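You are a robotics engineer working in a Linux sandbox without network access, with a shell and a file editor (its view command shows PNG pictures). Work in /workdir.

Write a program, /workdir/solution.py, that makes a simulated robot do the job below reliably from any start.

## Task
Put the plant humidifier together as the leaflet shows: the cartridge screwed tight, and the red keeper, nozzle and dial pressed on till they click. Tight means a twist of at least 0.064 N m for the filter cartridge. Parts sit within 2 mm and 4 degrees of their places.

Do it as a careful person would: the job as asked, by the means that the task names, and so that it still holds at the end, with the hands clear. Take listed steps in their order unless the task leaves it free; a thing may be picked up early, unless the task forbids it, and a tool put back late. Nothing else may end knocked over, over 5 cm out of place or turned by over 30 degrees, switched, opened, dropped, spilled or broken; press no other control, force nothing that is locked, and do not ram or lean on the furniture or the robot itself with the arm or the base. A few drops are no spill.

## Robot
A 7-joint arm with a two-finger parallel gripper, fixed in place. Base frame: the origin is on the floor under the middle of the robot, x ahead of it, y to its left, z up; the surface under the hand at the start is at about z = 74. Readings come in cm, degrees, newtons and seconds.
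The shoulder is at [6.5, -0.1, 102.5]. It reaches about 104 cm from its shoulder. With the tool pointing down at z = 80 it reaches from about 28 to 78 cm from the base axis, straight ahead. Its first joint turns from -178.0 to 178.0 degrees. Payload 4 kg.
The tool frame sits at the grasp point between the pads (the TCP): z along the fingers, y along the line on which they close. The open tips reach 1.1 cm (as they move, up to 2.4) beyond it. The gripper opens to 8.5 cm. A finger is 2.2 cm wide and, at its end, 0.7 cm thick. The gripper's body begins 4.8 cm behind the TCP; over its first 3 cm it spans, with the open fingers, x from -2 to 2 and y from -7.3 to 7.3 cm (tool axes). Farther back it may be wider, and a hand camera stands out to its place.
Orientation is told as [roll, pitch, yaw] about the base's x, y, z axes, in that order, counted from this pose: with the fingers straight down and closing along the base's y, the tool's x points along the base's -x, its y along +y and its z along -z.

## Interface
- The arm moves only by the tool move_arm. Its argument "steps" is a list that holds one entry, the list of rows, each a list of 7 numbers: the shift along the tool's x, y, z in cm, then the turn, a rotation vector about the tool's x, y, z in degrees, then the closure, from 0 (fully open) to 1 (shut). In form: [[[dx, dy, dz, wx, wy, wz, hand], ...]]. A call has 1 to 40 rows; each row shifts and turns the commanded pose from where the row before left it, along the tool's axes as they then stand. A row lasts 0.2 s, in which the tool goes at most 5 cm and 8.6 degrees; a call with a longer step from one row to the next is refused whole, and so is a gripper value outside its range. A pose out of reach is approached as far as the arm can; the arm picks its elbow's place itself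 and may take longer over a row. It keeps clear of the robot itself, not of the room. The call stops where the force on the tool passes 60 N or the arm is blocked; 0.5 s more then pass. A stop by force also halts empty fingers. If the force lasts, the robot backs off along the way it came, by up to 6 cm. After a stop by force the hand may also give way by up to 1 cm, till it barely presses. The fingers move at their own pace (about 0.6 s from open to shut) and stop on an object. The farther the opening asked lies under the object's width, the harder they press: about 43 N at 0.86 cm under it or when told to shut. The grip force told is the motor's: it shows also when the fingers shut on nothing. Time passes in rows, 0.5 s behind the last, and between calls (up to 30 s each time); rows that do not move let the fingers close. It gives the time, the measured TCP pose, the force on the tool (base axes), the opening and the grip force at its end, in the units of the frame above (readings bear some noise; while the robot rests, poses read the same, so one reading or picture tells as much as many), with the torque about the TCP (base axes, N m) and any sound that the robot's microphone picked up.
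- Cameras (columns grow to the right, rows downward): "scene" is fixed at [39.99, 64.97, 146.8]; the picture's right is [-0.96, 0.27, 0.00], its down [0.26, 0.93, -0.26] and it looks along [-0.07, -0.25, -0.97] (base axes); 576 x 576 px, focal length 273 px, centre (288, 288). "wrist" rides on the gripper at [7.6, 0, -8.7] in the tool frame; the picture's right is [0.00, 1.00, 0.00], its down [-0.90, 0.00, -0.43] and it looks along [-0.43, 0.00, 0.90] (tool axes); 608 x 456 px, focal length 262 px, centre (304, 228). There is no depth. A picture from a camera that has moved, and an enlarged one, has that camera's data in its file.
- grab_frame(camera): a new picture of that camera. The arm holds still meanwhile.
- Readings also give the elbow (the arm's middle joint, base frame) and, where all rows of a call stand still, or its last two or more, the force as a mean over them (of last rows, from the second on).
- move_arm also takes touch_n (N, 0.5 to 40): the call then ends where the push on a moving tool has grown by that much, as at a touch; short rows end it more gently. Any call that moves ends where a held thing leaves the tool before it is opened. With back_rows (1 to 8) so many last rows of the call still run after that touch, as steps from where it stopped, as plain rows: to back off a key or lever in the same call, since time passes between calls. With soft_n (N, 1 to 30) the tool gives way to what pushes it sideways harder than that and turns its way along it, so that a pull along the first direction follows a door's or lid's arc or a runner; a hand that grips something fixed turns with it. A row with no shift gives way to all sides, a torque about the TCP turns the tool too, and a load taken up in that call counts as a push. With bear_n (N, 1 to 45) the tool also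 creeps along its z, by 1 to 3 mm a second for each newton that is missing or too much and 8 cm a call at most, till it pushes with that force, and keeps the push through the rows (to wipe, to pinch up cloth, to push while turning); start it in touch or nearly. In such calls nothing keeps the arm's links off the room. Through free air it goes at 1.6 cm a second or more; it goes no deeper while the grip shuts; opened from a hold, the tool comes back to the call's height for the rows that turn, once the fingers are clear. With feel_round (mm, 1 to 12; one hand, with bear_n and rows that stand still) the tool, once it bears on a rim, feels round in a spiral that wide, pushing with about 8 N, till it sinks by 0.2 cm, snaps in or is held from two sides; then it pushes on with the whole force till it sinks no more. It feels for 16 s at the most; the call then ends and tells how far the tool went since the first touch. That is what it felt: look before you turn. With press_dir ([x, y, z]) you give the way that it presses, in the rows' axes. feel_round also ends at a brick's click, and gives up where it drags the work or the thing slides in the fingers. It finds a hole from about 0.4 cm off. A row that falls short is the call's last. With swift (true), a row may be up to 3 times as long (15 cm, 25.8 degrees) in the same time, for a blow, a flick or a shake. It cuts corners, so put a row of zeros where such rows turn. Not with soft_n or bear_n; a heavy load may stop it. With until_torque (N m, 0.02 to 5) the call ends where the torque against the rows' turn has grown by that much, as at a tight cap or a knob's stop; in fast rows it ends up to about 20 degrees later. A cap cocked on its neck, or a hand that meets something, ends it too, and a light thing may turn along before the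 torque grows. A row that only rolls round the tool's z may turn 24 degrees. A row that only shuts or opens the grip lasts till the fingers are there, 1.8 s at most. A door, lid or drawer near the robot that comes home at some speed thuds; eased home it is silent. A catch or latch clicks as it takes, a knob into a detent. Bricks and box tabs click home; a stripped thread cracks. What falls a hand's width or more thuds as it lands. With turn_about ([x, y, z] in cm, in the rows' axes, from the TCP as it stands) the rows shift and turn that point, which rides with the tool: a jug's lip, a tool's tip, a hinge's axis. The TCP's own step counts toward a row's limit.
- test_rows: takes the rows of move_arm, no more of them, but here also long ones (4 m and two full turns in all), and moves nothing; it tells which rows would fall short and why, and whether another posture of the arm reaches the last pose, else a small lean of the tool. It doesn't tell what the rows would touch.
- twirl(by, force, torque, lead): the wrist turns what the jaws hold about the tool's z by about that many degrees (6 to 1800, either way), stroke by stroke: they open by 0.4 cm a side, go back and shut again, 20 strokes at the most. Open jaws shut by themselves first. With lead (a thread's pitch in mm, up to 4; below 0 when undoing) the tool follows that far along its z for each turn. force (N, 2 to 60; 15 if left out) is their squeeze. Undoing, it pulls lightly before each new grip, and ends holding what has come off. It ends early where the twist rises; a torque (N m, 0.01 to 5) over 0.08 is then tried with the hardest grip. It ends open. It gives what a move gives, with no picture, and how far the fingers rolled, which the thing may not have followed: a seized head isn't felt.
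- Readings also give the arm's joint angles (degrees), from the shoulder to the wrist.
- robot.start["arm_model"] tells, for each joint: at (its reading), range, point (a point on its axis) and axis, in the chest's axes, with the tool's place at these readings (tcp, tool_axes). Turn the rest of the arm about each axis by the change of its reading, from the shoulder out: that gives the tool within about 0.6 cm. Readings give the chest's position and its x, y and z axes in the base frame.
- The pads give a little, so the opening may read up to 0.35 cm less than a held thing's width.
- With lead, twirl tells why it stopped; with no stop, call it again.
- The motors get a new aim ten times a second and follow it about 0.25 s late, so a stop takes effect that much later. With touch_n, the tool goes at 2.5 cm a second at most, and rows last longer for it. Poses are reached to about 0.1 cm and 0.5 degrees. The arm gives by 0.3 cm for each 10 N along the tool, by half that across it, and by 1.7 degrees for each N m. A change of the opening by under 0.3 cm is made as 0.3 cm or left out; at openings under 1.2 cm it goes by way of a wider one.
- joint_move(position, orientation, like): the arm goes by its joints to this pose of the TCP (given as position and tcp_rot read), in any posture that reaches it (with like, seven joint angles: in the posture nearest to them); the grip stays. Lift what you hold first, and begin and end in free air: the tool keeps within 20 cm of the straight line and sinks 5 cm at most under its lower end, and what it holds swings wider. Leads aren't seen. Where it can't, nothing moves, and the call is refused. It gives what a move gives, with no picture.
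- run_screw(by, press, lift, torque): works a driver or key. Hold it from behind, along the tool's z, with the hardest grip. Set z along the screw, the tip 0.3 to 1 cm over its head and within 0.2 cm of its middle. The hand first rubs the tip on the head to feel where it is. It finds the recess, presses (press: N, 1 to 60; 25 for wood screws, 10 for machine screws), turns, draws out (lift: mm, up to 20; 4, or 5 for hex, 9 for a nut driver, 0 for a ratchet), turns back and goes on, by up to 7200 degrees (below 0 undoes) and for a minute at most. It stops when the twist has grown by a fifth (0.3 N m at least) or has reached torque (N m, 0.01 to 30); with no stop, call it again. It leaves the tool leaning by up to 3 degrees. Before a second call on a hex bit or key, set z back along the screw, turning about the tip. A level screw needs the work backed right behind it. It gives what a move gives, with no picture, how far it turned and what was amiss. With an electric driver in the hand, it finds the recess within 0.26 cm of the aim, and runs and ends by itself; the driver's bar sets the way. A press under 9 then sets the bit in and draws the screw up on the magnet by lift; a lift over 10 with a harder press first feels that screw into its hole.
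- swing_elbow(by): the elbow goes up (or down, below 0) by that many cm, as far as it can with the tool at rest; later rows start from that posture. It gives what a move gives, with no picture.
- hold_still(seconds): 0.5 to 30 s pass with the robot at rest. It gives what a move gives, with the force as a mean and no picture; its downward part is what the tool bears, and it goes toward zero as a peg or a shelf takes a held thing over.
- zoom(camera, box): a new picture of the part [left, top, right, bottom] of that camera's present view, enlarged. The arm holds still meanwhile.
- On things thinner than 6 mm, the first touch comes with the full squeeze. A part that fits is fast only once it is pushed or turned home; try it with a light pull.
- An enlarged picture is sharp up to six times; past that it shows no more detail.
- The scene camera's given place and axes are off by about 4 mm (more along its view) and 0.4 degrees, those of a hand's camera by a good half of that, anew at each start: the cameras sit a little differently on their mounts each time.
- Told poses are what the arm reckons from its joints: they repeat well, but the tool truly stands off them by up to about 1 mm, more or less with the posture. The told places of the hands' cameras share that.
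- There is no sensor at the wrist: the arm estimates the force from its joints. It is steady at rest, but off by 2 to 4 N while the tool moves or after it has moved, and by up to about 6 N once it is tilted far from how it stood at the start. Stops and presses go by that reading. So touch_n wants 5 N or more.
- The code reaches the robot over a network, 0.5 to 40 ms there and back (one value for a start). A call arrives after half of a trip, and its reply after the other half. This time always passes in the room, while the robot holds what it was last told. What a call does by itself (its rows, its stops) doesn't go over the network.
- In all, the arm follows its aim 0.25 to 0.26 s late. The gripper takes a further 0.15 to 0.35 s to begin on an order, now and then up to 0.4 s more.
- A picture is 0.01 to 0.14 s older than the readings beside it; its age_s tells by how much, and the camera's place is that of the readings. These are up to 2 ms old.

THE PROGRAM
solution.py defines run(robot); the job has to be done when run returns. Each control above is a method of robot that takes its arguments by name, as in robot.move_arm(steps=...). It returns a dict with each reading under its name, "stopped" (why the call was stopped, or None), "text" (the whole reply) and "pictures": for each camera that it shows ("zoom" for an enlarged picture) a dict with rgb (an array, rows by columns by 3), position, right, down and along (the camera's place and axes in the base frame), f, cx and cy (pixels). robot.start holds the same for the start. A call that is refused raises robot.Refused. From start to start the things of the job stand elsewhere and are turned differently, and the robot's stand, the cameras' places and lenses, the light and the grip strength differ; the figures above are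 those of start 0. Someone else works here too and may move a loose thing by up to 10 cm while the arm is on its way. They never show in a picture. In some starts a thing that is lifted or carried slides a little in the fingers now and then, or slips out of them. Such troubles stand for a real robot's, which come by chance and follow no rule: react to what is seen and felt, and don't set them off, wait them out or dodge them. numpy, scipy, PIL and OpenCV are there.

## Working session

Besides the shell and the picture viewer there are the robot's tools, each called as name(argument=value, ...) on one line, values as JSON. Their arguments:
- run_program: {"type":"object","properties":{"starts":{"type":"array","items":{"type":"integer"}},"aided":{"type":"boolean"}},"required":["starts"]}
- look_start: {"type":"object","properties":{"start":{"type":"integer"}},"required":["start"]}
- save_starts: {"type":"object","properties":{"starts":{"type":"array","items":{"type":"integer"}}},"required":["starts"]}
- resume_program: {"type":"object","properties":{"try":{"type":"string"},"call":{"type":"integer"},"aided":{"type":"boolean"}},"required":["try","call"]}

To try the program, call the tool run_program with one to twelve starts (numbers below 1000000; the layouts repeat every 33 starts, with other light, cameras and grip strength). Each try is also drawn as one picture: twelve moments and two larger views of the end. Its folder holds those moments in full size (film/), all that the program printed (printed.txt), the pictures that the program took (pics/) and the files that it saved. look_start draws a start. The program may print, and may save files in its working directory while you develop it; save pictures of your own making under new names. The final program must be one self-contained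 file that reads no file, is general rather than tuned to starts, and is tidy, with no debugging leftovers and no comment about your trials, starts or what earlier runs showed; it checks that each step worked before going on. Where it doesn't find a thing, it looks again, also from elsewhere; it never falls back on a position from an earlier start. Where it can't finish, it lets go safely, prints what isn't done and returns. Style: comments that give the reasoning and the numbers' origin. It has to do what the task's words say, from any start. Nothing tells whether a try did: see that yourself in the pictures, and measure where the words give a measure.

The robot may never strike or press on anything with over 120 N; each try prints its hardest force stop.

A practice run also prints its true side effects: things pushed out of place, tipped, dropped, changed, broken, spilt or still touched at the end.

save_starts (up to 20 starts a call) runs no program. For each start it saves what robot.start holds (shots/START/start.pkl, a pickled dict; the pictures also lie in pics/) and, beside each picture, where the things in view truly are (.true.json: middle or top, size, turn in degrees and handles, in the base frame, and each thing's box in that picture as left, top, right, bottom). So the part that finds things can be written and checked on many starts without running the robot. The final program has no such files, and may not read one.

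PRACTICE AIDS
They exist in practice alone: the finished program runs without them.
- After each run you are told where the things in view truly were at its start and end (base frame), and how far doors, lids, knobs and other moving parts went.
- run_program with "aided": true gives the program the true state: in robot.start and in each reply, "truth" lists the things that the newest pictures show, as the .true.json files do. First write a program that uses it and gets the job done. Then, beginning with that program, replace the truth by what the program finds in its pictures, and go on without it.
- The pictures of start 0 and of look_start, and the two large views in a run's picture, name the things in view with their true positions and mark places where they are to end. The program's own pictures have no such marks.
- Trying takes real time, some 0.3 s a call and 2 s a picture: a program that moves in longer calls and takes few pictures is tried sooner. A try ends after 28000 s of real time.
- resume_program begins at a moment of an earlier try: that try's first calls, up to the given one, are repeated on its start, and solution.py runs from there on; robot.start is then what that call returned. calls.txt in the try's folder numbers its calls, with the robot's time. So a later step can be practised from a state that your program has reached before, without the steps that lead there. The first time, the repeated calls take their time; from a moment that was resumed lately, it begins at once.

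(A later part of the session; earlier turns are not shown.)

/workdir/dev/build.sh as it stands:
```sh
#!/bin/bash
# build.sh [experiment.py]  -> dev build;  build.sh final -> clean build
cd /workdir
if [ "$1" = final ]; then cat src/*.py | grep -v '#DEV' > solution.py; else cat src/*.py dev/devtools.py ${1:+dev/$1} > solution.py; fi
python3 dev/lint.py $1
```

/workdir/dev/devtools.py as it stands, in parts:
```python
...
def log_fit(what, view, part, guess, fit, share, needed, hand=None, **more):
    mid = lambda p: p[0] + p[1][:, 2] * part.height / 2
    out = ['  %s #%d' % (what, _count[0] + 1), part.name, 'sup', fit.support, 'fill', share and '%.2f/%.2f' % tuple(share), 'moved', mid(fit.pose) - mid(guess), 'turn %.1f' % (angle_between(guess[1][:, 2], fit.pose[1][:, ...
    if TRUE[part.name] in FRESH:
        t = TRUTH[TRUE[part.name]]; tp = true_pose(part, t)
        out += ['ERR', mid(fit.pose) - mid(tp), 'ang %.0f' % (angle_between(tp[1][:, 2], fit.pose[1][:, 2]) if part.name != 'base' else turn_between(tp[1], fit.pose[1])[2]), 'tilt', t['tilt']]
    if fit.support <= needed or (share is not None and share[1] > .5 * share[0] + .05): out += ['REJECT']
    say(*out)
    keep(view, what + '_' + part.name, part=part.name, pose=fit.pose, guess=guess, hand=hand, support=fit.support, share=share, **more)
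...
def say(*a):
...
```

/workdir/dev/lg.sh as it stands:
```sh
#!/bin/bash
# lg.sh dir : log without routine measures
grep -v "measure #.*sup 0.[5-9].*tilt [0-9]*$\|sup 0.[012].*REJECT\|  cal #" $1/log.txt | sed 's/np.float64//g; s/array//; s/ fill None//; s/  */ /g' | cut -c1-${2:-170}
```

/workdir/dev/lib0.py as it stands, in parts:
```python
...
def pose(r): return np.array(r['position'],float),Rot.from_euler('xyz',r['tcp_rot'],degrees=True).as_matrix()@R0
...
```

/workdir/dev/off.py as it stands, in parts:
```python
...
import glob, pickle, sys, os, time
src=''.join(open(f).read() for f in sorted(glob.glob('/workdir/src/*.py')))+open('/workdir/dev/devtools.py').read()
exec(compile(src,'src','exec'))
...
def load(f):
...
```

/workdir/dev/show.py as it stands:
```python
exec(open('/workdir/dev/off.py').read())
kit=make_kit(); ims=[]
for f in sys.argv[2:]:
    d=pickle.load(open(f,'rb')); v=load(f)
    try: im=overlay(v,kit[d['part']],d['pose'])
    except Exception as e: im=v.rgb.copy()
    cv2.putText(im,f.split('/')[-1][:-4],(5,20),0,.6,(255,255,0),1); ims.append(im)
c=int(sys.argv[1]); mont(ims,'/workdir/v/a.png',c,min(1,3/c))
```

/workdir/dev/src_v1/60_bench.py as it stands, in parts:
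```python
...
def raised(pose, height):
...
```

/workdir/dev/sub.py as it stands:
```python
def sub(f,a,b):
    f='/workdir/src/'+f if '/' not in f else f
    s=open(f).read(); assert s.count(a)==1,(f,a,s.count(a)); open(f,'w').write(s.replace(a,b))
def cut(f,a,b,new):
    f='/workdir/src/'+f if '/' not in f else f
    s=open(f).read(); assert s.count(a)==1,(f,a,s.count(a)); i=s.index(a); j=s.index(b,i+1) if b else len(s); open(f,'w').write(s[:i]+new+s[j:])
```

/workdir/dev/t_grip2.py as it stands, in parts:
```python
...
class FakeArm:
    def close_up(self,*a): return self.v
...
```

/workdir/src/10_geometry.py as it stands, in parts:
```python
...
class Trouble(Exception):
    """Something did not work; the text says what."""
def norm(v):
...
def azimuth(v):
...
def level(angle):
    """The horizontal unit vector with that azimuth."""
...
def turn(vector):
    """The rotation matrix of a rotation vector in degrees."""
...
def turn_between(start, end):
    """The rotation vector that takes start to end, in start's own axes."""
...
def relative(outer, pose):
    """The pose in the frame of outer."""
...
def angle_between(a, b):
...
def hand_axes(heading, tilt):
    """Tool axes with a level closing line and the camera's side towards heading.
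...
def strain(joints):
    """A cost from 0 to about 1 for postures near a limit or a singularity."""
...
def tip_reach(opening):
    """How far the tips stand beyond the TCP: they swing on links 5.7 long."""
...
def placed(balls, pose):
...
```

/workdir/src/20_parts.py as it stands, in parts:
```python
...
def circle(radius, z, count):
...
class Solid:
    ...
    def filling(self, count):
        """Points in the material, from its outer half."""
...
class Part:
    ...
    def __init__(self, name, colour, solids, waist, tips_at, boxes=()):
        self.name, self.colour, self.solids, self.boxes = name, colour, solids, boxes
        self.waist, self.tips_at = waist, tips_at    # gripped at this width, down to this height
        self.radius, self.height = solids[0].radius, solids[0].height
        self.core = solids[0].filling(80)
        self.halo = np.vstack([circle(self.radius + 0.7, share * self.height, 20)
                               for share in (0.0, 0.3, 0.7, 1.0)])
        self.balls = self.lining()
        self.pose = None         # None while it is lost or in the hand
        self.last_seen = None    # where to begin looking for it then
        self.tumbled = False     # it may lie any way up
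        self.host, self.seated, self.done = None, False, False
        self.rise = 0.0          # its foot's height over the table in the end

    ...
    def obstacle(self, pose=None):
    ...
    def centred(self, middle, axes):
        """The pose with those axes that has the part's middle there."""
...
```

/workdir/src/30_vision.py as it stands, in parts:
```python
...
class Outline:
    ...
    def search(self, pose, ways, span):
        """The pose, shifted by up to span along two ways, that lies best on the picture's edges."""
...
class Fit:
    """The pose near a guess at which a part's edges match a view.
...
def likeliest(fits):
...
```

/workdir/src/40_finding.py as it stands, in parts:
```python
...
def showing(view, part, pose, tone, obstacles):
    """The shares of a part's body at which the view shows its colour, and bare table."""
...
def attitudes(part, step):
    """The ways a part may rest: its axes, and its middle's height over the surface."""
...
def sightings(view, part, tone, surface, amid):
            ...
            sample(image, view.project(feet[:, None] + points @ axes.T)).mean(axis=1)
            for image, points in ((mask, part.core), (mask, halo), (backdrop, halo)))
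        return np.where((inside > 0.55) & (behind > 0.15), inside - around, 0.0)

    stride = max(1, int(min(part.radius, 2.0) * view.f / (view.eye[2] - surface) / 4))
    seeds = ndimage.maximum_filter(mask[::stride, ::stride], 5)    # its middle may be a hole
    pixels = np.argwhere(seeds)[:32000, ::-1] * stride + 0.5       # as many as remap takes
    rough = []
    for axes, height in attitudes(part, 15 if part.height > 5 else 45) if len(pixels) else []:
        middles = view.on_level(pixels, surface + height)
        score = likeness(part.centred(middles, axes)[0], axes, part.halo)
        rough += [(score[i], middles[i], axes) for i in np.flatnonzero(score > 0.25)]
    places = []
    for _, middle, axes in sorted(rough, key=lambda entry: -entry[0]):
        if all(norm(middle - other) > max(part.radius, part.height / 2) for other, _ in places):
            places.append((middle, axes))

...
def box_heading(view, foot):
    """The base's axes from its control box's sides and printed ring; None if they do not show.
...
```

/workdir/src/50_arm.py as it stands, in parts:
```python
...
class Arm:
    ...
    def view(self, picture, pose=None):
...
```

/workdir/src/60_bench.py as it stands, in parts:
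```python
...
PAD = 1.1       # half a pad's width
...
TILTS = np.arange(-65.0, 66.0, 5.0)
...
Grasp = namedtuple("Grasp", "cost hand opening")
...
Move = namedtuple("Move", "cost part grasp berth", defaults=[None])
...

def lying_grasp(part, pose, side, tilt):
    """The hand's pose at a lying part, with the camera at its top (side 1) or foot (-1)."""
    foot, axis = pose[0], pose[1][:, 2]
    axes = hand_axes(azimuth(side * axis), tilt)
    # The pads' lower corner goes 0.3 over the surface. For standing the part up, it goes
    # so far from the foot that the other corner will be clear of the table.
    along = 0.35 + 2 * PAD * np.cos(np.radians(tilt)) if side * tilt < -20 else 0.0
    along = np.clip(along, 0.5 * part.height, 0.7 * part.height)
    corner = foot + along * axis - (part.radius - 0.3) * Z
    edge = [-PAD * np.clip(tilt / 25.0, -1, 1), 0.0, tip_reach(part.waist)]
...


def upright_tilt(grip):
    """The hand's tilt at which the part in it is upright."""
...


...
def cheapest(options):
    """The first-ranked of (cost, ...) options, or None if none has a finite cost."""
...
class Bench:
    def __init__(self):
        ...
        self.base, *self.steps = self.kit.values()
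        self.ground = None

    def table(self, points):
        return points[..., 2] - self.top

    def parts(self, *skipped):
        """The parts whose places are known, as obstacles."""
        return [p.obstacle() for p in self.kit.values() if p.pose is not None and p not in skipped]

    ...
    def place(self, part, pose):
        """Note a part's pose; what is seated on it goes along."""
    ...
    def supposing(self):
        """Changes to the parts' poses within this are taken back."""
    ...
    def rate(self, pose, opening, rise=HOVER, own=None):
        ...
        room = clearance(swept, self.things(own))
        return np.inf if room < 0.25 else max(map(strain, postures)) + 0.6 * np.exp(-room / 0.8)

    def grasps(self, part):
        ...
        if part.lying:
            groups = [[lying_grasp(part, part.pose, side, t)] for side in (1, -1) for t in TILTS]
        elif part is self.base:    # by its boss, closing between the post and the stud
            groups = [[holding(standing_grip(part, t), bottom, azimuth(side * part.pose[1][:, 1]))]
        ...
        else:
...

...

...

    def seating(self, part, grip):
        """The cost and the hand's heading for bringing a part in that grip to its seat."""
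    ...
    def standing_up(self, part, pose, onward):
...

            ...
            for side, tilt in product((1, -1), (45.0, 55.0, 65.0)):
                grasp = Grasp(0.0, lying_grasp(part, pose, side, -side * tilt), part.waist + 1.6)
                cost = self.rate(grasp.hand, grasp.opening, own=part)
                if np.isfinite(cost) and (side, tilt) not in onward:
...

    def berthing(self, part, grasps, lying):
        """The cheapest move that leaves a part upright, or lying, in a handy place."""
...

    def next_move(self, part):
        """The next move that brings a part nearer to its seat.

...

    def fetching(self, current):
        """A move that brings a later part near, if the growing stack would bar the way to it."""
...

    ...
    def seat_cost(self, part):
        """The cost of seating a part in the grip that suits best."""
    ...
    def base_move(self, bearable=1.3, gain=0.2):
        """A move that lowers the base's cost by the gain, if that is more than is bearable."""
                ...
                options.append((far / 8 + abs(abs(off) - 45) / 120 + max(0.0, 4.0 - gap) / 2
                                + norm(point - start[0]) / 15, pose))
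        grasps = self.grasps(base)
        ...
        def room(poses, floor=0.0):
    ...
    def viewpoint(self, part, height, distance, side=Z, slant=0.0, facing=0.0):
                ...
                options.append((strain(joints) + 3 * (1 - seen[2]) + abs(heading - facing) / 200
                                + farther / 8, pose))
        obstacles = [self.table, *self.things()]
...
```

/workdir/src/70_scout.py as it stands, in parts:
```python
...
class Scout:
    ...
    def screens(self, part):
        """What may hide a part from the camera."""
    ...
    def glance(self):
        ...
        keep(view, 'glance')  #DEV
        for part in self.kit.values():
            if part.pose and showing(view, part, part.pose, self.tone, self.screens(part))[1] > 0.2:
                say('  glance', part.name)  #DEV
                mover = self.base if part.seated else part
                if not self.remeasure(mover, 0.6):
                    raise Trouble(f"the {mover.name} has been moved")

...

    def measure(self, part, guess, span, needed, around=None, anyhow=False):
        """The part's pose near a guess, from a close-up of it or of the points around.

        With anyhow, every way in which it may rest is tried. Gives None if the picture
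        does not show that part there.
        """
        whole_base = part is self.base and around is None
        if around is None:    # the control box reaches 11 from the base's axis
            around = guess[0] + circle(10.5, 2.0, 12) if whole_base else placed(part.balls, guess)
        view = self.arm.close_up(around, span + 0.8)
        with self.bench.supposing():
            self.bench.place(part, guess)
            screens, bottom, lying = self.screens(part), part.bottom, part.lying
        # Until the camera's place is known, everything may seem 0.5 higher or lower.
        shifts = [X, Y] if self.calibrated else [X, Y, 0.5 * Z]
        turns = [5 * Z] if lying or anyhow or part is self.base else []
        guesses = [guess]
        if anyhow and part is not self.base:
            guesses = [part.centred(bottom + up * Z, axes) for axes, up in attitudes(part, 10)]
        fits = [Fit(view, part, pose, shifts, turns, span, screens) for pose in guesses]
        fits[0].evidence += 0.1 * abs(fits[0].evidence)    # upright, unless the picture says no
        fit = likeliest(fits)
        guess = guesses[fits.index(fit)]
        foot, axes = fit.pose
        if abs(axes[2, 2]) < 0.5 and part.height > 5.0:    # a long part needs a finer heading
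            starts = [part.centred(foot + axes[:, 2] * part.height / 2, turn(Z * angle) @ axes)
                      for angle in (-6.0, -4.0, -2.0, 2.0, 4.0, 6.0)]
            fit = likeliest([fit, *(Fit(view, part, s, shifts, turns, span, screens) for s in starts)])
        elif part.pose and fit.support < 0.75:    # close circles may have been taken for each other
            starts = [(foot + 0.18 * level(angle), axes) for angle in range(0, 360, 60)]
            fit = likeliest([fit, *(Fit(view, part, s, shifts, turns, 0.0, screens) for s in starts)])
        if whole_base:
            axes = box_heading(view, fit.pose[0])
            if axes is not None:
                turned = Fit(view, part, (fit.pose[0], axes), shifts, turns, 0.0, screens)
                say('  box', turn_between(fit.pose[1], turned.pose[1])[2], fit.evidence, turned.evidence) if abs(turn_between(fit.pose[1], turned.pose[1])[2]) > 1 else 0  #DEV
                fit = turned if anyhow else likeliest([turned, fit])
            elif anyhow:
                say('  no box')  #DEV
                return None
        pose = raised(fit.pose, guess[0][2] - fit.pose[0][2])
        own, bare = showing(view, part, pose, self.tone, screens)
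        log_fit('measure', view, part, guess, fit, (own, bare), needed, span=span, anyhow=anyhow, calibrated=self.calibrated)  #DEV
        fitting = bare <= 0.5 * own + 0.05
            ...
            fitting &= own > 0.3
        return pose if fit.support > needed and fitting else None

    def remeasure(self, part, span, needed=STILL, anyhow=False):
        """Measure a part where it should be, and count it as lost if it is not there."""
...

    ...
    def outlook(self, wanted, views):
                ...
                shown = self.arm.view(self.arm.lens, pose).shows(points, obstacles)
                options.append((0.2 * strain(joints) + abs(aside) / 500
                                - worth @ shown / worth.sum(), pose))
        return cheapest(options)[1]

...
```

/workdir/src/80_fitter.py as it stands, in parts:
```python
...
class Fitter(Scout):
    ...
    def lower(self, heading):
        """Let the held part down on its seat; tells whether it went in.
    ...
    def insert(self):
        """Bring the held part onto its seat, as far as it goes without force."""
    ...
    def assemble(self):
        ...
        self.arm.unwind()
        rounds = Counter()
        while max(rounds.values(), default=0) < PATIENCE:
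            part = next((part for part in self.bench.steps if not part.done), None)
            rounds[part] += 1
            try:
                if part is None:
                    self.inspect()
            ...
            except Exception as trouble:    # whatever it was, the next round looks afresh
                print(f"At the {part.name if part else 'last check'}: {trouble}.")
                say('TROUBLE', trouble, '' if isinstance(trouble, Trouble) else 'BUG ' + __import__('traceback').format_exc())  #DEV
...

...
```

```bash
cd /workdir; awk '/DROP pipe/{f=1} f{print}' runs/027_start2/log.txt | grep -v "station\|across" | grep "pipe\|move \|TROUBLE\|<\|glance\|base" | sed 's/  */ /g' | cut -c1-210 | head -32; dev/lg.sh runs/027_start13 | grep -B8 -A6 "not as wide"
```

```text
 414 DROP pipe foot at [62.33 40.51 91.09]
 415 < 719.30 [62.29, 40.36, 105.45] [-0.4, 9.7, -144.5] F [0.46, 1.82, -0.56] M [-0.28, 0.19, -0.03] w 3.72 0.10 ['heard: thud, thud']
 418 TROUBLE the pipe slipped out of the fingers 
 428 measure #126 base sup 0.89 fill 0.29/0.00 moved [-0.01 0. 0. ] turn 0.1 ERR [0.05 0.02 0. ] ang 0 tilt 0
 430 measure #128 pipe sup 0.83 fill 0.73/0.00 moved [-0.7 1.01 0. ] turn 2.2 ERR [ 0.04 -0.13 -0.02] ang 90 tilt 90
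 436 measure #130 pipe sup 0.72 fill 0.84/0.00 moved [0.04 0.01 0. ] turn 2.2 ERR [ 0.09 -0.11 -0.02] ang 90 tilt 90
 436 move pipe 1.43 tilt -35.00 [15.44 54.69 74. ]
 445 measure #133 pipe sup 0.82 fill 0.71/0.00 moved [-0.07 0.1 0. ] turn 0.1 ERR [ 0.01 -0.02 -0.02] ang 90 tilt 90
 451 took pipe 2.73 29.50 miss [-0.03 0.05 -0.06]
 458 grip #135 pipe sup 0.82 fill None moved [-0.04 0.01 0.04] turn 0.0 ERR [0.02 0.01 0.12] ang 88 tilt 90
 462 set down pipe [-0.04 0.07 0.05] drop 0.00 load 0.70
 471 measure #137 base sup 0.87 fill 0.39/0.03 moved [0.05 0.02 0. ] turn 0.3 ERR [0.1 0.03 0. ] ang 1 tilt 0
 472 measure #138 pipe sup 0.89 fill 1.00/0.00 moved [ 0.03 -0.12 0. ] turn 0.0 ERR [ 0.07 -0.13 -0.02] ang 90 tilt 90
 475 move pipe 0.71 tilt 25.00 [14.96 51.73 74. ]
 486 measure #144 pipe sup 0.85 fill 0.96/0.00 moved [-0.03 0.08 0. ] turn 0.0 ERR [ 0.04 -0.05 -0.02] ang 90 tilt 90
 492 took pipe 2.68 28.90 miss [-0.03 -0.01 -0.02]
 495 glance base
 496 measure #146 base sup 0.36 fill 0.03/0.31 moved [ 0.07 -0.04 0. ] turn -0.9 ERR [ 0.18 -0.01 0. ] ang -0 tilt 0 REJECT
 496 TROUBLE the base has been moved 
 497 < 879.90 [13.48, 51.98, 95.36] [-0.2, -64.8, -9.5] F [1.9, 0.8, 0.2] M [-0.19, 0.27, -0.35] w 1.72 0.10 ['heard: thud', 'stopped in row 10: the held thing left the tool; the commanded pose is now the measu
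 498 < 881.10 [13.48, 51.98, 95.38] [-0.2, -64.9, -9.6] F [1.63, 0.81, -0.36] M [-0.14, 0.21, -0.38] w 1.72 0.10 ['heard: thud']
 498 TROUBLE the pipe slipped out of the fingers 
 505 measure #151 base sup 0.76 fill 0.36/0.09 moved [-0.61 -0.31 0. ] turn -149.2 ERR [0.07 0.13 0. ] ang 1 tilt 0
 509 measure #153 pipe sup 0.25 fill 0.36/0.12 moved [ 0.33 -0.3 0. ] turn 0.1 ERR [30.09 0.8 73.98] ang 51 tilt 90 REJECT
 526 measure #157 pipe sup 0.05 fill 0.06/0.06 moved [-2.95 -0.09 0. ] turn 5.7 ERR [62.56 13.74 73.98] ang 17 tilt 90 REJECT
 549 measure #164 pipe sup 0.53 fill 0.10/0.00 moved [-1.32 -1.15 0. ] turn 4.8 ERR [33.89 -3.01 73.98] ang 24 tilt 90
 550 measure #165 pipe sup 0.29 fill 0.34/0.00 moved [-1.23 -0.73 0. ] turn 0.7 ERR [29.71 -6.33 73.98] ang 160 tilt 90 REJECT
 553 TROUBLE the pipe is nowhere to be seen 
 557 measure #168 base sup 0.88 fill 0.36/0.14 moved [ 0.1 -0.13 0. ] turn -0.5 ERR [0.17 0. 0. ] ang 0 tilt 0
 564 measure #173 pipe sup 0.16 fill 0.18/0.01 moved [-0.26 -2.78 0. ] turn 3.0 ERR [32.07 -2.85 73.98] ang 6 tilt 90 REJECT
 565 measure #174 pipe sup 0.37 fill 0.17/0.00 moved [ 0.08 -1.49 0. ] turn 5.7 ERR [28.4 -4.95 73.98] ang 157 tilt 90 REJECT
 571 measure #176 pipe sup 0.34 fill 0.89/0.00 moved [-0.18 -0.83 0. ] turn 0.0 ERR [ 54.53 -24.43 80.1 ] ang 90 tilt 90 REJECT
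 247 took cartridge 2.60 42.80 miss [0. 0.07 0.01]
 249 across 20 [-21. 75. -41. 70. -14. 70. 121.] off [-19. 8. -41. -1. 36. -14. -22.]
 254 grip #85 cartridge sup 0.76 moved [-0.01 -0.05 -0.01] turn 0.1 ERR [-0. -0.06 0.07] ang 0 tilt 0
 258 set down cartridge [-0.03 -0.03 0.06] drop 0.00 load -0.20
 266 station 47.17 51.95 0.03 missing []
 273 move cartridge 0.34 tilt 0.00 None
 277 across 6 [ 38. 31. 21. 69. -11. 81. 8.] off [ 12. 1. 21. 1. -11. 1. 8.]
 290 took cartridge 1.60 0.00 miss [ 0.02 -0.04 0.09]
 294 TROUBLE what the fingers closed on is not as wide as the cartridge 
 296 across 5 [ 50. -5. 18. 123. 2. 32. -2.] off [18. -1. 18. 0. 2. 1. -2.]
 297 TRUTH moved filter cartridge [53.1, 23.0, 75.6] [53.9, 16.3, 75.6] last seen at call 284
 297 station 31.90 42.14 0.30 missing ['cartridge']
 305 across 10 [38. 26. 18. 78. 0. 82. 58.] off [11. 0. 18. 1. -8. -1. 7.]
 309 move cartridge 0.34 tilt 0.00 None
 311 across 9 [ 36. 42. 28. 92. -23. 51. 20.] off [ 17. 2. 28. 1. -23. 3. 20.]
```

```bash
cd /workdir; python3 dev/show.py 3 runs/027_start0/k08{3,4}_*.pkl runs/027_start0/k096_*.pkl runs/027_start2/k14{5,6}_*.pkl runs/027_start13/k158*.pkl; grep -c "glance" runs/02[3-7]*/log.txt | grep -v ":0"; grep -h -A2 "  glance" runs/02[3-6]*/log.txt | grep measure | sed 's/  */ /g' | cut -c1-130
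```

```text
runs/023_start1/log.txt:2
runs/023_start4/log.txt:1
runs/023_start5/log.txt:2
runs/023_start6/log.txt:1
runs/024_start4/log.txt:1
runs/024_start7/log.txt:1
runs/024_start9/log.txt:1
runs/025_start12/log.txt:1
runs/025_start15/log.txt:1
runs/025_start16/log.txt:1
runs/025_start17/log.txt:1
runs/026_start13/log.txt:1
runs/027_start0/log.txt:20
runs/027_start2/log.txt:1
 111 measure #44 tank sup 0.22 fill 0.11/0.55 moved [-0.36 -0.22 0. ] turn 0.0 ERR [ 4.37 -5.76 -0.09] ang 0 tilt 0 REJECT
 319 measure #113 base sup 0.76 fill 0.69/0.20 moved [0.02 0.02 0. ] turn -0.2 ERR [ 0.03 -0.03 -0.09] ang -1 tilt 0
 323 measure #115 cartridge sup 0.67 fill 0.85/0.00 moved [-0.04 -0. 0. ] turn 0.0 ERR [-0.11 -0.12 -0.09] ang 0 tilt 0
 46 measure #25 pipe sup 0.89 fill 0.94/0.00 moved [-0.13 -0.31 0.12] turn 0.0 ERR [ 0.26 -0.02 0.12] ang 0 tilt 0
 261 measure #83 base sup 0.85 fill 0.61/0.19 moved [-0.09 -0.08 0. ] turn 1.0 ERR [-0.05 -0.05 -0.02] ang 1 tilt 0
 265 measure #85 tank sup 0.82 fill 0.60/0.00 moved [ 0.02 -0.1 0. ] turn 0.0 ERR [ 0.03 0.06 -0.02] ang 0 tilt 0
 412 measure #125 nozzle sup 0.04 fill 0.00/1.00 moved [-0.56 -0.31 0. ] turn 0.0 ERR [-4.24 8.07 0.03] ang 0 tilt 0 REJECT
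 165 measure #60 base sup 0.73 fill 0.67/0.27 moved [-0.01 -0.11 0. ] turn 0.7 ERR [ 0. -0.07 -0.01] ang 0 tilt 0
 168 measure #61 cartridge sup 0.72 fill 1.00/0.00 moved [ 0.15 -0.09 0. ] turn 2.4 ERR [ 0.09 -0.02 -0.02] ang 0 tilt 90
 46 measure #25 pipe sup 0.89 fill 0.95/0.00 moved [-0.14 -0.29 0.13] turn 0.0 ERR [ 0.25 -0.04 0.13] ang 0 tilt 0
 428 measure #141 lid sup 0.04 fill 0.26/0.63 moved [0.28 0.06 0. ] turn 0.0 ERR [-3.89 -7.72 -0.03] ang 0 tilt 0 REJECT
 63 measure #28 nozzle sup 0.68 fill 1.00/0.00 moved [0.35 0.2 0. ] turn 0.0 ERR [0.04 0.04 0.07] ang 0 tilt 0
 67 measure #30 base sup 0.85 fill 0.72/0.00 moved [0.02 0.01 0. ] turn 0.5 ERR [0.03 0.04 0.02] ang 1 tilt 0
 328 measure #102 tank sup 0.11 fill 0.38/0.41 moved [ 0.48 -0.26 0. ] turn 0.0 ERR [-0.44 -7.04 -0.01] ang 0 tilt 0 REJECT
 537 measure #142 base sup 0.72 fill 0.16/0.28 moved [-0.26 -0.16 0. ] turn -1.0 ERR [-0.1 -0.23 -0.09] ang -0 tilt 0 REJECT
 163 measure #60 keeper sup 0.03 fill 0.00/1.00 moved [0.06 0.44 0. ] turn 0.0 ERR [-5.48 -1.19 -0.04] ang 0 tilt 0 REJECT
 368 measure #128 pipe sup 0.75 fill 0.70/0.00 moved [-0.04 -0.22 0. ] turn 0.0 ERR [-0.11 0.12 -0.03] ang 0 tilt 0
 372 measure #130 pipe sup 0.84 fill 0.79/0.00 moved [-0.04 -0.03 0. ] turn 0.0 ERR [-0.14 0.09 -0.03] ang 0 tilt 0
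 332 measure #106 base sup 0.82 fill 0.53/0.18 moved [0.02 0.03 0. ] turn 0.4 ERR [0.14 0.04 0.05] ang -0 tilt 0
 336 measure #108 cartridge sup 0.75 fill 0.75/0.00 moved [-0.09 -0.02 0. ] turn 0.0 ERR [-0.01 0.09 0.05] ang 0 tilt 0
```

View /workdir/v/a.png

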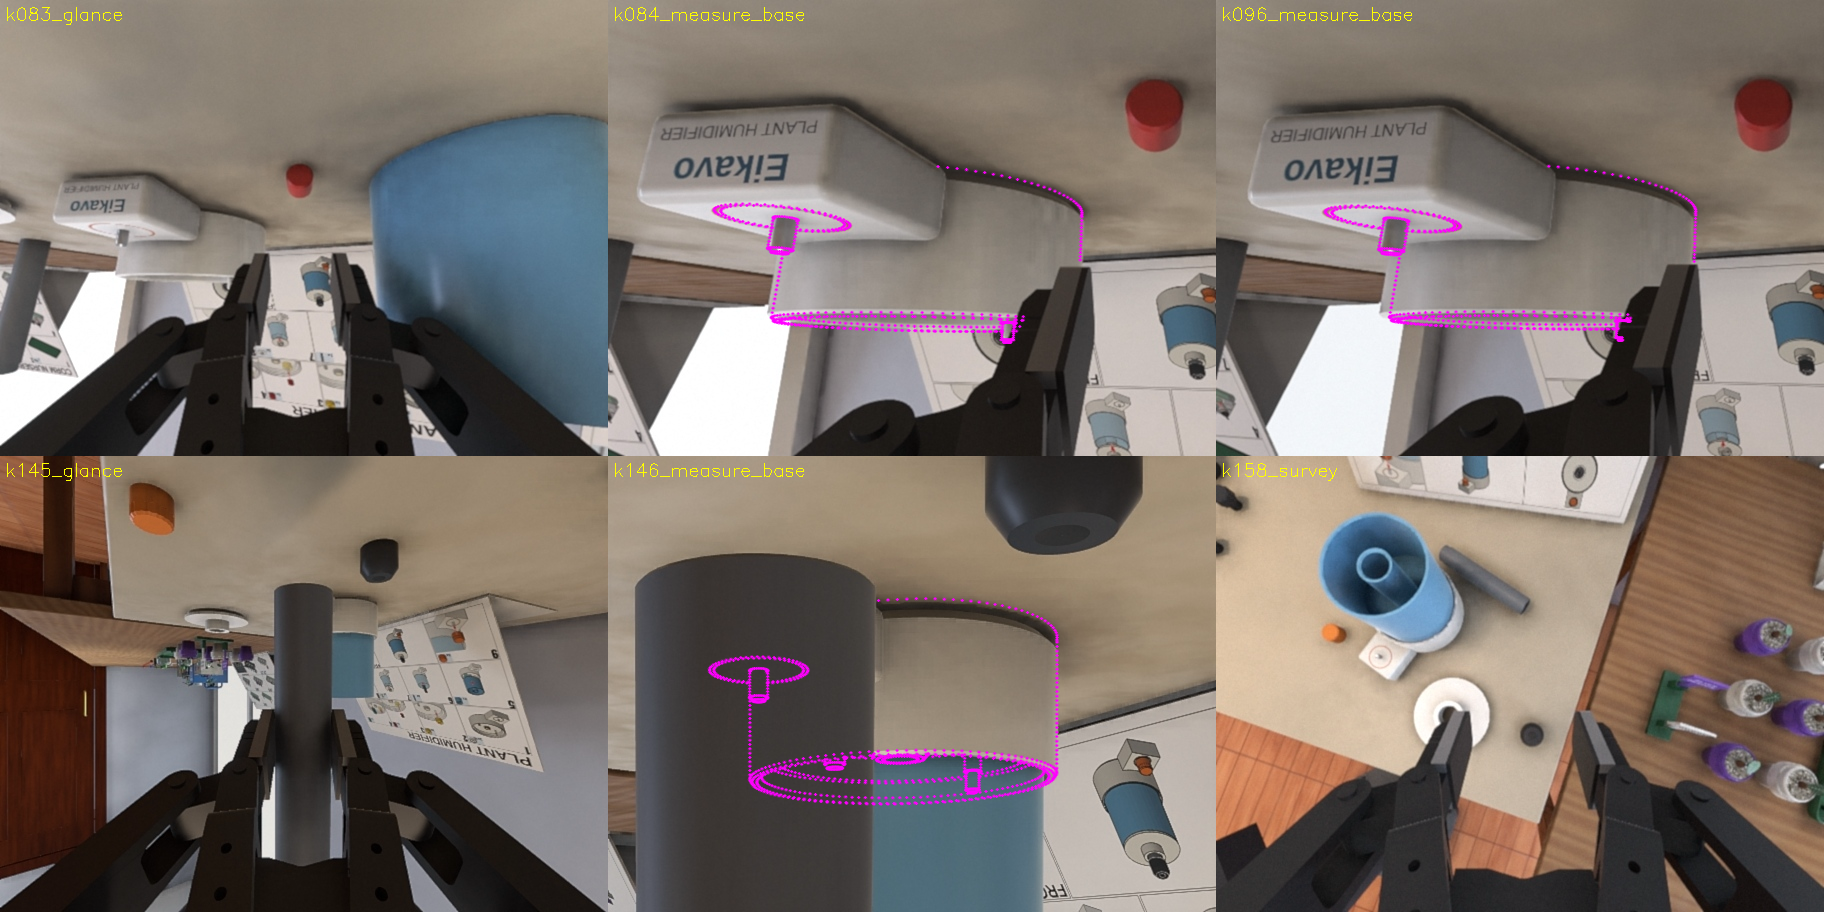

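```bash
cd /workdir; cat > /tmp/ed.py <<'E'
import sys; sys.path.insert(0,'/workdir/dev')
from sub import *
cut('60_bench.py','def lying_grasp(part, pose, side, tilt):','def upright_tilt','''def lying_grasps(part, pose, side, tilt):
    """The hand's poses at a lying part, with the camera at its top (side 1) or foot (-1)."""
    foot, axis = pose[0], pose[1][:, 2]
    axes = hand_axes(azimuth(side * axis), tilt)
    # The pads' lower corner goes 0.3 over the surface. For standing the part up, it goes
    # so far from the foot that the other corner will be clear of the table.
    along = 0.35 + 2 * PAD * np.cos(np.radians(tilt)) if side * tilt < -20 else 0.0
    shares = (0.8, 0.5, 0.2) if part.long else (np.clip(along / part.height, 0.5, 0.7),)
    edge = axes @ [-PAD * np.clip(tilt / 25.0, -1, 1), 0.0, tip_reach(part.waist)]
    return [(foot + share * part.height * axis - (part.radius - 0.3) * Z - edge, axes)
            for share in shares]


''')
sub('20_parts.py',"""        self.core = solids[0].filling(80)
""","""        self.long = self.height > 4 * self.radius
        self.core = solids[0].filling(80)
""")
sub('40_finding.py',"attitudes(part, 15 if part.height > 5 else 45)","attitudes(part, 15 if part.long else 45)")
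sub('60_bench.py',"""            groups = [[lying_grasp(part, part.pose, side, t)] for side in (1, -1) for t in TILTS]
""","""            groups = [[hand] for side, tilt in product((1, -1), TILTS)
                      for hand in lying_grasps(part, part.pose, side, tilt)]
""")
sub('60_bench.py',"""                grasp = Grasp(0.0, lying_grasp(part, pose, side, -side * tilt), part.waist + 1.6)
""","""                grasp = Grasp(0.0, lying_grasps(part, pose, side, -side * tilt)[0], part.waist + 1.6)
""")
sub('60_bench.py',"""        self.ground = None

""",'''        self.ground = None
        self.unrest, self.dice = 0.0, np.random.default_rng(0)

    def whim(self):
        """A chance cost, so that a plan that has failed is not made again just as it was."""
        return self.dice.uniform(0.0, self.unrest)

''')
sub('60_bench.py',"""        return np.inf if room < 0.25 else max(map(strain, postures)) + 0.6 * np.exp(-room / 0.8)
""","""        if room < 0.25:
            return np.inf
        return max(map(strain, postures)) + 0.6 * np.exp(-room / 0.8) + self.whim()
""")
sub('60_bench.py',"""                                + farther / 8, pose))""","""                                + farther / 8 + self.whim(), pose))""")
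sub('70_scout.py',"""                options.append((0.2 * strain(joints) + abs(aside) / 500
""","""                options.append((0.2 * (strain(joints) + self.bench.whim()) + abs(aside) / 500
""")
cut('60_bench.py',"    def next_move(self, part):","    def fetching(",'''    def own_move(self, part):
        """The next move of a part towards its seat, or None if the hand has no room for one.

        A part that cannot go straight there is first stood up in a handy place, and one
        that cannot be stood up from where it is, is first laid down there.
        """
        grasps, start = self.grasps(part), part.pose
        with self.supposing():
            part.pose = None
            move = cheapest(
                Move(grasp.cost + self.seating(part, relative(grasp.hand, start))[0], part, grasp)
                for grasp in grasps if start[1][2, 2] > 0.9)
            if move or part.seated or np.isinf(self.seat_cost(part)):
                return move
        return self.berthing(part, grasps, False) or self.berthing(part, grasps, True)

    def next_move(self, part):
        """The part's own move, or one by which a neighbour makes room for that."""
        move = self.own_move(part)
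        loose = [p for p in self.kit.values() if p is not part and p.pose and not p.seated]
        loose.sort(key=lambda p: min(p.obstacle()(part.middle), p.obstacle()(part.seat)))
        for count, other in enumerate(loose[:4] if not move else []):
            if other is self.base:
                move = self.base_move(bearable=0.0, gain=-0.2)
            else:
                with self.supposing():
                    for nearer in loose[:count + 1]:
                        nearer.pose = nearer.pose if nearer is self.base else None
                    helps = self.own_move(part)
                move = helps and self.berthing(other, self.grasps(other), other.lying)
            if move:
                break
        if not move:
            raise Trouble(f"the hand cannot get at the {part.name}")
        return move

''')
sub('70_scout.py',"""        for part in self.kit.values():
            if part.pose and showing(view, part, part.pose, self.tone, self.screens(part))[1] > 0.2:
""","""        for part in self.kit.values():
            # Seen from the side, a white wall mirrors the table's colour.
            if not part.pose or angle_between(view.eye - part.middle, Z) > 55.0:
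                continue
            if showing(view, part, part.pose, self.tone, self.screens(part))[1] > 0.2:
""")
sub('70_scout.py',"if abs(axes[2, 2]) < 0.5 and part.height > 5.0:","if abs(axes[2, 2]) < 0.5 and part.long:")
sub('80_fitter.py',"""        rounds = Counter()
""","""        rounds, failures = Counter(), Counter()
""")
sub('80_fitter.py',"""            rounds[part] += 1
""","""            rounds[part] += 1
            self.bench.unrest = np.clip(0.15 * (failures[part] - 1), 0.0, 0.6)
""")
sub('80_fitter.py',"""                print(f"At the""","""                failures[part] += 1
                print(f"At the""")
E
python3 /tmp/ed.py; dev/build.sh; python3 - <<'E'
exec(open('/workdir/dev/off.py').read())
import re
# elevation of the real detections
for d in sorted(glob.glob('runs/02[3-7]*')):
    L=open(d+'/log.txt').read().split('\n'); n=0
    for i,l in enumerate(L):
        if '  glance' in l and n<3:
            n+=1
            m=[x for x in L[i+1:i+3] if 'measure' in x][0]; g=re.search(r'measure #(\d+) (\w+)',m)
            f=glob.glob(d+'/k%03d_*'%int(g.group(1)))[0]; k=pickle.load(open(f,'rb')); v=load(f)
            print(d[5:],g.group(2),'%.0f'%angle_between(v.eye-k['guess'][0]-2*Z,Z),'%.2f'%k['support'],end=' | ')
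E
```

```text
NO ATTR view __dict__ 2060
023_start1 tank 21 0.22 | 023_start1 base 23 0.76 | 023_start4 pipe 28 0.89 | 023_start5 base 34 0.85 | 023_start5 nozzle 25 0.04 | 023_start6 base 40 0.73 | 024_start4 pipe 28 0.89 | 024_start7 lid 28 0.04 | 024_start9 nozzle 26 0.68 | 025_start12 tank 21 0.11 | 025_start15 base 32 0.72 | 025_start16 keeper 33 0.03 | 025_start17 pipe 7 0.75 | 026_start13 base 29 0.82 | 027_start0 base 80 0.47 | 027_start0 base 80 0.46 | 027_start0 base 44 0.79 | 027_start2 base 76 0.36 | 
```

```bash
cd /workdir; export OMP_NUM_THREADS=1 OPENBLAS_NUM_THREADS=1
(timeout 500 python3 dev/t_fuzz2.py 0 runs/023_start{1,6} runs/025_start{13,15} > v/f0.txt 2>&1 & timeout 500 python3 dev/t_fuzz2.py 0 runs/025_start{12,14,17,19} > v/f1.txt 2>&1; wait); cat v/f0.txt v/f1.txt | grep -i "pipe\|fail\|error\|0q0 .*q\|Trace" | sort -k2,3 -s | cut -c1-130; cat v/f0.txt v/f1.txt | wc -l
```

```text
023_start1 dial lying r=51 a=127 FAIL the hand cannot get at the dial 0s
025_start14 dial lying r=63 a=-134 FAIL the hand cannot get at the dial 0s
025_start17 dial lying r=69 a=-162 FAIL the hand cannot get at the dial 0s
025_start19 dial lying r=53 a=-37 FAIL the hand cannot get at the dial 0s
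023_start1 float ring lying r=49 a=5 FAIL loop ['base0q0', 'base0q0', 'base0q0', 'base0q0', 'base0q0', 'base0q0', 'base0q0'] 6s
025_start12 keeper flipped r=45 a=-142 base0q0 -50q-1 50q0 -5 4s
025_start19 keeper lying r=53 a=-136 FAIL loop ['base0q0', 'base0q0', 'base0q0', 'base0q0', 'base0q0', 'base0q0', 'base0q0'] 5s
025_start19 keeper lying r=53 a=-127 FAIL loop ['base0q0', 'base0q0', 'base0q0', 'base0q0', 'base0q0', 'base0q0', 'base0q0'] 4s
023_start1 pipe flipped r=72 a=-116 50q1 25q0 0 3s
023_start6 pipe flipped r=63 a=-133 50q1 25q0 5 3s
025_start13 pipe flipped r=77 a=-118 45q1 25q0 10 2s
025_start15 pipe flipped r=54 a=-104 40q1 25q0 5 3s
025_start12 pipe flipped r=52 a=-115 -50q-1 25q0 0 2s
025_start14 pipe flipped r=70 a=-124 40q1 25q0 0 3s
025_start17 pipe flipped r=70 a=-119 45q1 25q0 10 3s
025_start19 pipe flipped r=70 a=-131 FAIL the hand cannot get at the pipe 3s
023_start1 pipe lying r=67 a=11 10q-1 25q0 0 2s
023_start1 pipe lying r=74 a=140 25q0 0 1s
023_start6 pipe lying r=68 a=-88 25q0 5 1s
023_start6 pipe lying r=73 a=91 FAIL the hand cannot get at the pipe 0s
025_start13 pipe lying r=77 a=112 FAIL the hand cannot get at the pipe 1s
025_start13 pipe lying r=82 a=97 FAIL the hand cannot get at the pipe 0s
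025_start15 pipe lying r=58 a=180 0q1 25q0 5 3s
025_start15 pipe lying r=57 a=-176 0q1 25q0 5 3s
025_start12 pipe lying r=56 a=-153 -35q0 0 2s
025_start12 pipe lying r=50 a=141 25q0 0 1s
025_start14 pipe lying r=71 a=-102 25q0 0 1s
025_start14 pipe lying r=67 a=44 0q-1 25q0 0 4s
025_start17 pipe lying r=72 a=102 25q0 10 1s
025_start17 pipe lying r=77 a=-9 10q-1 25q0 10 2s
025_start19 pipe lying r=78 a=122 35q0 5 1s
025_start19 pipe lying r=81 a=-9 25q-1 25q0 5 2s
144
```

```bash
cd /workdir; cat > /tmp/ed.py <<'E'
import sys; sys.path.insert(0,'/workdir/dev')
from sub import *
cut('60_bench.py',"    def next_move(self, part):","    def fetching(",'''    def next_move(self, part):
        """The part's own move, or one by which a neighbour, or at last the base, makes room."""
        move = self.own_move(part)
        loose = [p for p in self.steps if p is not part and p.pose and not p.seated]
        loose.sort(key=lambda p: min(p.obstacle()(part.middle), p.obstacle()(part.seat)))
        for count, other in enumerate(loose[:3]):
            if move:
                break
            with self.supposing():
                for nearer in loose[:count + 1]:
                    nearer.pose = None
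                helps = self.own_move(part)
            move = helps and self.berthing(other, self.grasps(other), other.lying)
        move = move or self.base_move(bearable=0.0, gain=-0.2)
        if not move:
            raise Trouble(f"the hand cannot get at the {part.name}")
        return move

''')
sub('60_bench.py',"""                                + norm(point - start[0]) / 15, pose))""","""                                + norm(point - start[0]) / 15 + 2 * self.whim(), pose))""")
sub('80_fitter.py',"        rounds, failures = Counter(), Counter()\n","        rounds = Counter()\n")
sub('80_fitter.py',"                failures[part] += 1\n","")
sub('80_fitter.py',"np.clip(0.15 * (failures[part] - 1), 0.0, 0.6)\n","np.clip(0.15 * (rounds[part] - 4), 0.0, 0.6)    # 4 are still usual\n")
E
python3 /tmp/ed.py; dev/build.sh final | tail -2; awk 'length>100 && !/#DEV/ {print FILENAME": "FNR": "$0}' src/*.py
```

```text
unused members {'merit', 'best', 'likeness', 'fitted', 'moved'}
long lines [1198, 1360, 1492, 1495]
src/60_bench.py: 229:                 grasp = Grasp(0.0, lying_grasps(part, pose, side, -side * tilt)[0], part.waist + 1.6)
src/60_bench.py: 391:         """A free pose whose camera sees a point of a part's axis, from above or slanted to a side."""
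src/70_scout.py: 117:             fit = likeliest([fit, *(Fit(view, part, s, shifts, turns, span, screens) for s in starts)])
src/70_scout.py: 120:             fit = likeliest([fit, *(Fit(view, part, s, shifts, turns, 0.0, screens) for s in starts)])
```

```bash
cd /workdir; cat > /tmp/ed.py <<'E'
import sys; sys.path.insert(0,'/workdir/dev')
from sub import *
sub('60_bench.py',"""                grasp = Grasp(0.0, lying_grasps(part, pose, side, -side * tilt)[0], part.waist + 1.6)
""","""                hand = lying_grasps(part, pose, side, -side * tilt)[0]
                grasp = Grasp(0.0, hand, part.waist + 1.6)
""")
sub('60_bench.py','"""A free pose whose camera sees a point of a part\'s axis, from above or slanted to a side."""','"""A free pose whose camera sees a point of a part\'s axis, from above or from a side."""')
cut('70_scout.py',"    def measure(self, part, guess","    def remeasure(",'''    def best_fit(self, view, part, guesses, span, screens, turning):
        """The likeliest fit of a resting part near any of the guesses, and its height's error."""
        # Until the camera's place is known, everything may seem 0.5 higher or lower.
        shifts = [X, Y] if self.calibrated else [X, Y, 0.5 * Z]

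        def fitted(poses, span):
            return [Fit(view, part, pose, shifts, [5 * Z] * turning, span, screens) for pose in poses]

        fits = fitted(guesses, span)
        fits[0].evidence += 0.1 * abs(fits[0].evidence)    # upright, unless the picture says no
        fit = likeliest(fits)
        (foot, axes), height = fit.pose, guesses[fits.index(fit)][0][2]
        if part.long and abs(axes[2, 2]) < 0.5:    # its ends are far off with a small turn
            middle = foot + axes[:, 2] * part.height / 2
            starts = [part.centred(middle, turn(Z * angle) @ axes) for angle in range(-6, 7, 2)]
            fit = likeliest([fit, *fitted(starts, span)])
        elif part.pose and fit.support < 0.75:    # close circles may have been taken for each other
            starts = [(foot + 0.18 * level(angle), axes) for angle in range(0, 360, 60)]
            fit = likeliest([fit, *fitted(starts, 0.0)])
        fit.pose = raised(fit.pose, height - fit.pose[0][2])
        return fit
''' .replace(", and its height's error","") + '''
    def measure(self, part, guess, span, needed, around=None, anyhow=False):
        """The part's pose near a guess, from a close-up of it or of the points around.

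        With anyhow, every way in which it may rest is tried. Gives None if the picture
        does not show that part there.
        """
        is_base = part is self.base
        whole_base = is_base and around is None
        if around is None:    # the control box reaches 11 from the base's axis
            around = guess[0] + circle(10.5, 2.0, 12) if is_base else placed(part.balls, guess)
        view = self.arm.close_up(around, span + 0.8)
        with self.bench.supposing():
            self.bench.place(part, guess)
            screens, bottom, lying = self.screens(part), part.bottom, part.lying
        guesses = [guess]
        if anyhow and not is_base:
            guesses = [part.centred(bottom + up * Z, axes) for axes, up in attitudes(part, 10)]
        fit = self.best_fit(view, part, guesses, span, screens, lying or anyhow or is_base)
        if whole_base:
            axes = box_heading(view, fit.pose[0])
            if axes is not None:
                turned = self.best_fit(view, part, [(fit.pose[0], axes)], 0.0, screens, True)
                say('  box', turn_between(fit.pose[1], turned.pose[1])[2], fit.evidence, turned.evidence) if abs(turn_between(fit.pose[1], turned.pose[1])[2]) > 1 else 0  #DEV
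                fit = turned if anyhow else likeliest([turned, fit])
            elif anyhow:
                say('  no box')  #DEV
                return None
        own, bare = showing(view, part, fit.pose, self.tone, screens)
        fitting = bare <= 0.5 * own + 0.05
        if part.pose or is_base:    # in the shade, white may look like the table
            fitting |= fit.support > 0.65
        else:
            fitting &= own > 0.3
        log_fit('measure', view, part, guess, fit, (own, bare), needed if fitting else 9, span=span, anyhow=anyhow, calibrated=self.calibrated)  #DEV
        return fit.pose if fit.support > needed and fitting else None

''')
sub('/workdir/dev/devtools.py',"if fit.support <= needed or (share is not None and share[1] > .5 * share[0] + .05): out += ['REJECT']","if fit.support <= needed: out += ['REJECT']")
E
python3 /tmp/ed.py; sed -n 86,150p src/70_scout.py
```

```text
        if stopped or norm(arm.pose[0] - goal[0]) > 1.0:
            say('  go', stopped, arm.pose[0] - goal[0], arm.reply['joint angles'])  #DEV
            raise Trouble("the hand met something on its way")

    def best_fit(self, view, part, guesses, span, screens, turning):
        """The likeliest fit of a resting part near any of the guesses."""
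        # Until the camera's place is known, everything may seem 0.5 higher or lower.
        shifts = [X, Y] if self.calibrated else [X, Y, 0.5 * Z]

        def fitted(poses, span):
            return [Fit(view, part, pose, shifts, [5 * Z] * turning, span, screens) for pose in poses]

        fits = fitted(guesses, span)
        fits[0].evidence += 0.1 * abs(fits[0].evidence)    # upright, unless the picture says no
        fit = likeliest(fits)
        (foot, axes), height = fit.pose, guesses[fits.index(fit)][0][2]
        if part.long and abs(axes[2, 2]) < 0.5:    # its ends are far off with a small turn
            middle = foot + axes[:, 2] * part.height / 2
            starts = [part.centred(middle, turn(Z * angle) @ axes) for angle in range(-6, 7, 2)]
            fit = likeliest([fit, *fitted(starts, span)])
        elif part.pose and fit.support < 0.75:    # close circles may have been taken for each other
            starts = [(foot + 0.18 * level(angle), axes) for angle in range(0, 360, 60)]
            fit = likeliest([fit, *fitted(starts, 0.0)])
        fit.pose = raised(fit.pose, height - fit.pose[0][2])
        return fit

    def measure(self, part, guess, span, needed, around=None, anyhow=False):
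        """The part's pose near a guess, from a close-up of it or of the points around.

        With anyhow, every way in which it may rest is tried. Gives None if the picture
        does not show that part there.
        """
        is_base = part is self.base
        whole_base = is_base and around is None
        if around is None:    # the control box reaches 11 from the base's axis
            around = guess[0] + circle(10.5, 2.0, 12) if is_base else placed(part.balls, guess)
        view = self.arm.close_up(around, span + 0.8)
        with self.bench.supposing():
            self.bench.place(part, guess)
            screens, bottom, lying = self.screens(part), part.bottom, part.lying
        guesses = [guess]
        if anyhow and not is_base:
            guesses = [part.centred(bottom + up * Z, axes) for axes, up in attitudes(part, 10)]
        fit = self.best_fit(view, part, guesses, span, screens, lying or anyhow or is_base)
        if whole_base:
            axes = box_heading(view, fit.pose[0])
            if axes is not None:
                turned = self.best_fit(view, part, [(fit.pose[0], axes)], 0.0, screens, True)
                say('  box', turn_between(fit.pose[1], turned.pose[1])[2], fit.evidence, turned.evidence) if abs(turn_between(fit.pose[1], turned.pose[1])[2]) > 1 else 0  #DEV
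                fit = turned if anyhow else likeliest([turned, fit])
            elif anyhow:
                say('  no box')  #DEV
                return None
        own, bare = showing(view, part, fit.pose, self.tone, screens)
        fitting = bare <= 0.5 * own + 0.05
        if part.pose or is_base:    # in the shade, white may look like the table
            fitting |= fit.support > 0.65
        else:
            fitting &= own > 0.3
        log_fit('measure', view, part, guess, fit, (own, bare), needed if fitting else 9, span=span, anyhow=anyhow, calibrated=self.calibrated)  #DEV
        return fit.pose if fit.support > needed and fitting else None

    def remeasure(self, part, span, needed=STILL, anyhow=False):
        """Measure a part where it should be, and count it as lost if it is not there."""
        pose = self.measure(part, part.pose, span, needed, anyhow=anyhow)
```

```bash
cd /workdir; cat > /tmp/ed.py <<'E'
import sys; sys.path.insert(0,'/workdir/dev')
from sub import *
sub('70_scout.py','''        """The likeliest fit of a resting part near any of the guesses."""
        # Until the camera's place is known, everything may seem 0.5 higher or lower.
        shifts = [X, Y] if self.calibrated else [X, Y, 0.5 * Z]

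        def fitted(poses, span):
            return [Fit(view, part, pose, shifts, [5 * Z] * turning, span, screens) for pose in poses]
''','''        """The likeliest fit of a resting part near any of the guesses, and that guess."""
        # Until the camera's place is known, everything may seem 0.5 higher or lower.
        shifts, turns = [X, Y] if self.calibrated else [X, Y, 0.5 * Z], [5 * Z] if turning else []

        def fitted(poses, span):
            return [Fit(view, part, pose, shifts, turns, span, screens) for pose in poses]
''')
sub('70_scout.py',"(foot, axes), height = fit.pose, guesses[fits.index(fit)][0][2]","(foot, axes), guess = fit.pose, guesses[fits.index(fit)]")
sub('70_scout.py',"""        fit.pose = raised(fit.pose, height - fit.pose[0][2])
        return fit
""","""        return fit, guess
""")
sub('70_scout.py',"        fit = self.best_fit(view, part, guesses,","        fit, guess = self.best_fit(view, part, guesses,")
sub('70_scout.py',"turned = self.best_fit(view, part, [(fit.pose[0], axes)]","turned, _ = self.best_fit(view, part, [(fit.pose[0], axes)]")
sub('70_scout.py',"""        own, bare = showing(view, part, fit.pose, self.tone, screens)
""","""        pose = raised(fit.pose, guess[0][2] - fit.pose[0][2])
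        own, bare = showing(view, part, pose, self.tone, screens)
""")
sub('70_scout.py',"        return fit.pose if fit.support > needed and fitting else None","        return pose if fit.support > needed and fitting else None")
E
python3 /tmp/ed.py; dev/build.sh final | tail -2; dev/build.sh
```

```text
unused members {'likeness', 'merit', 'fitted', 'best', 'moved'}
long lines []
NO ATTR view __dict__ 2066
```

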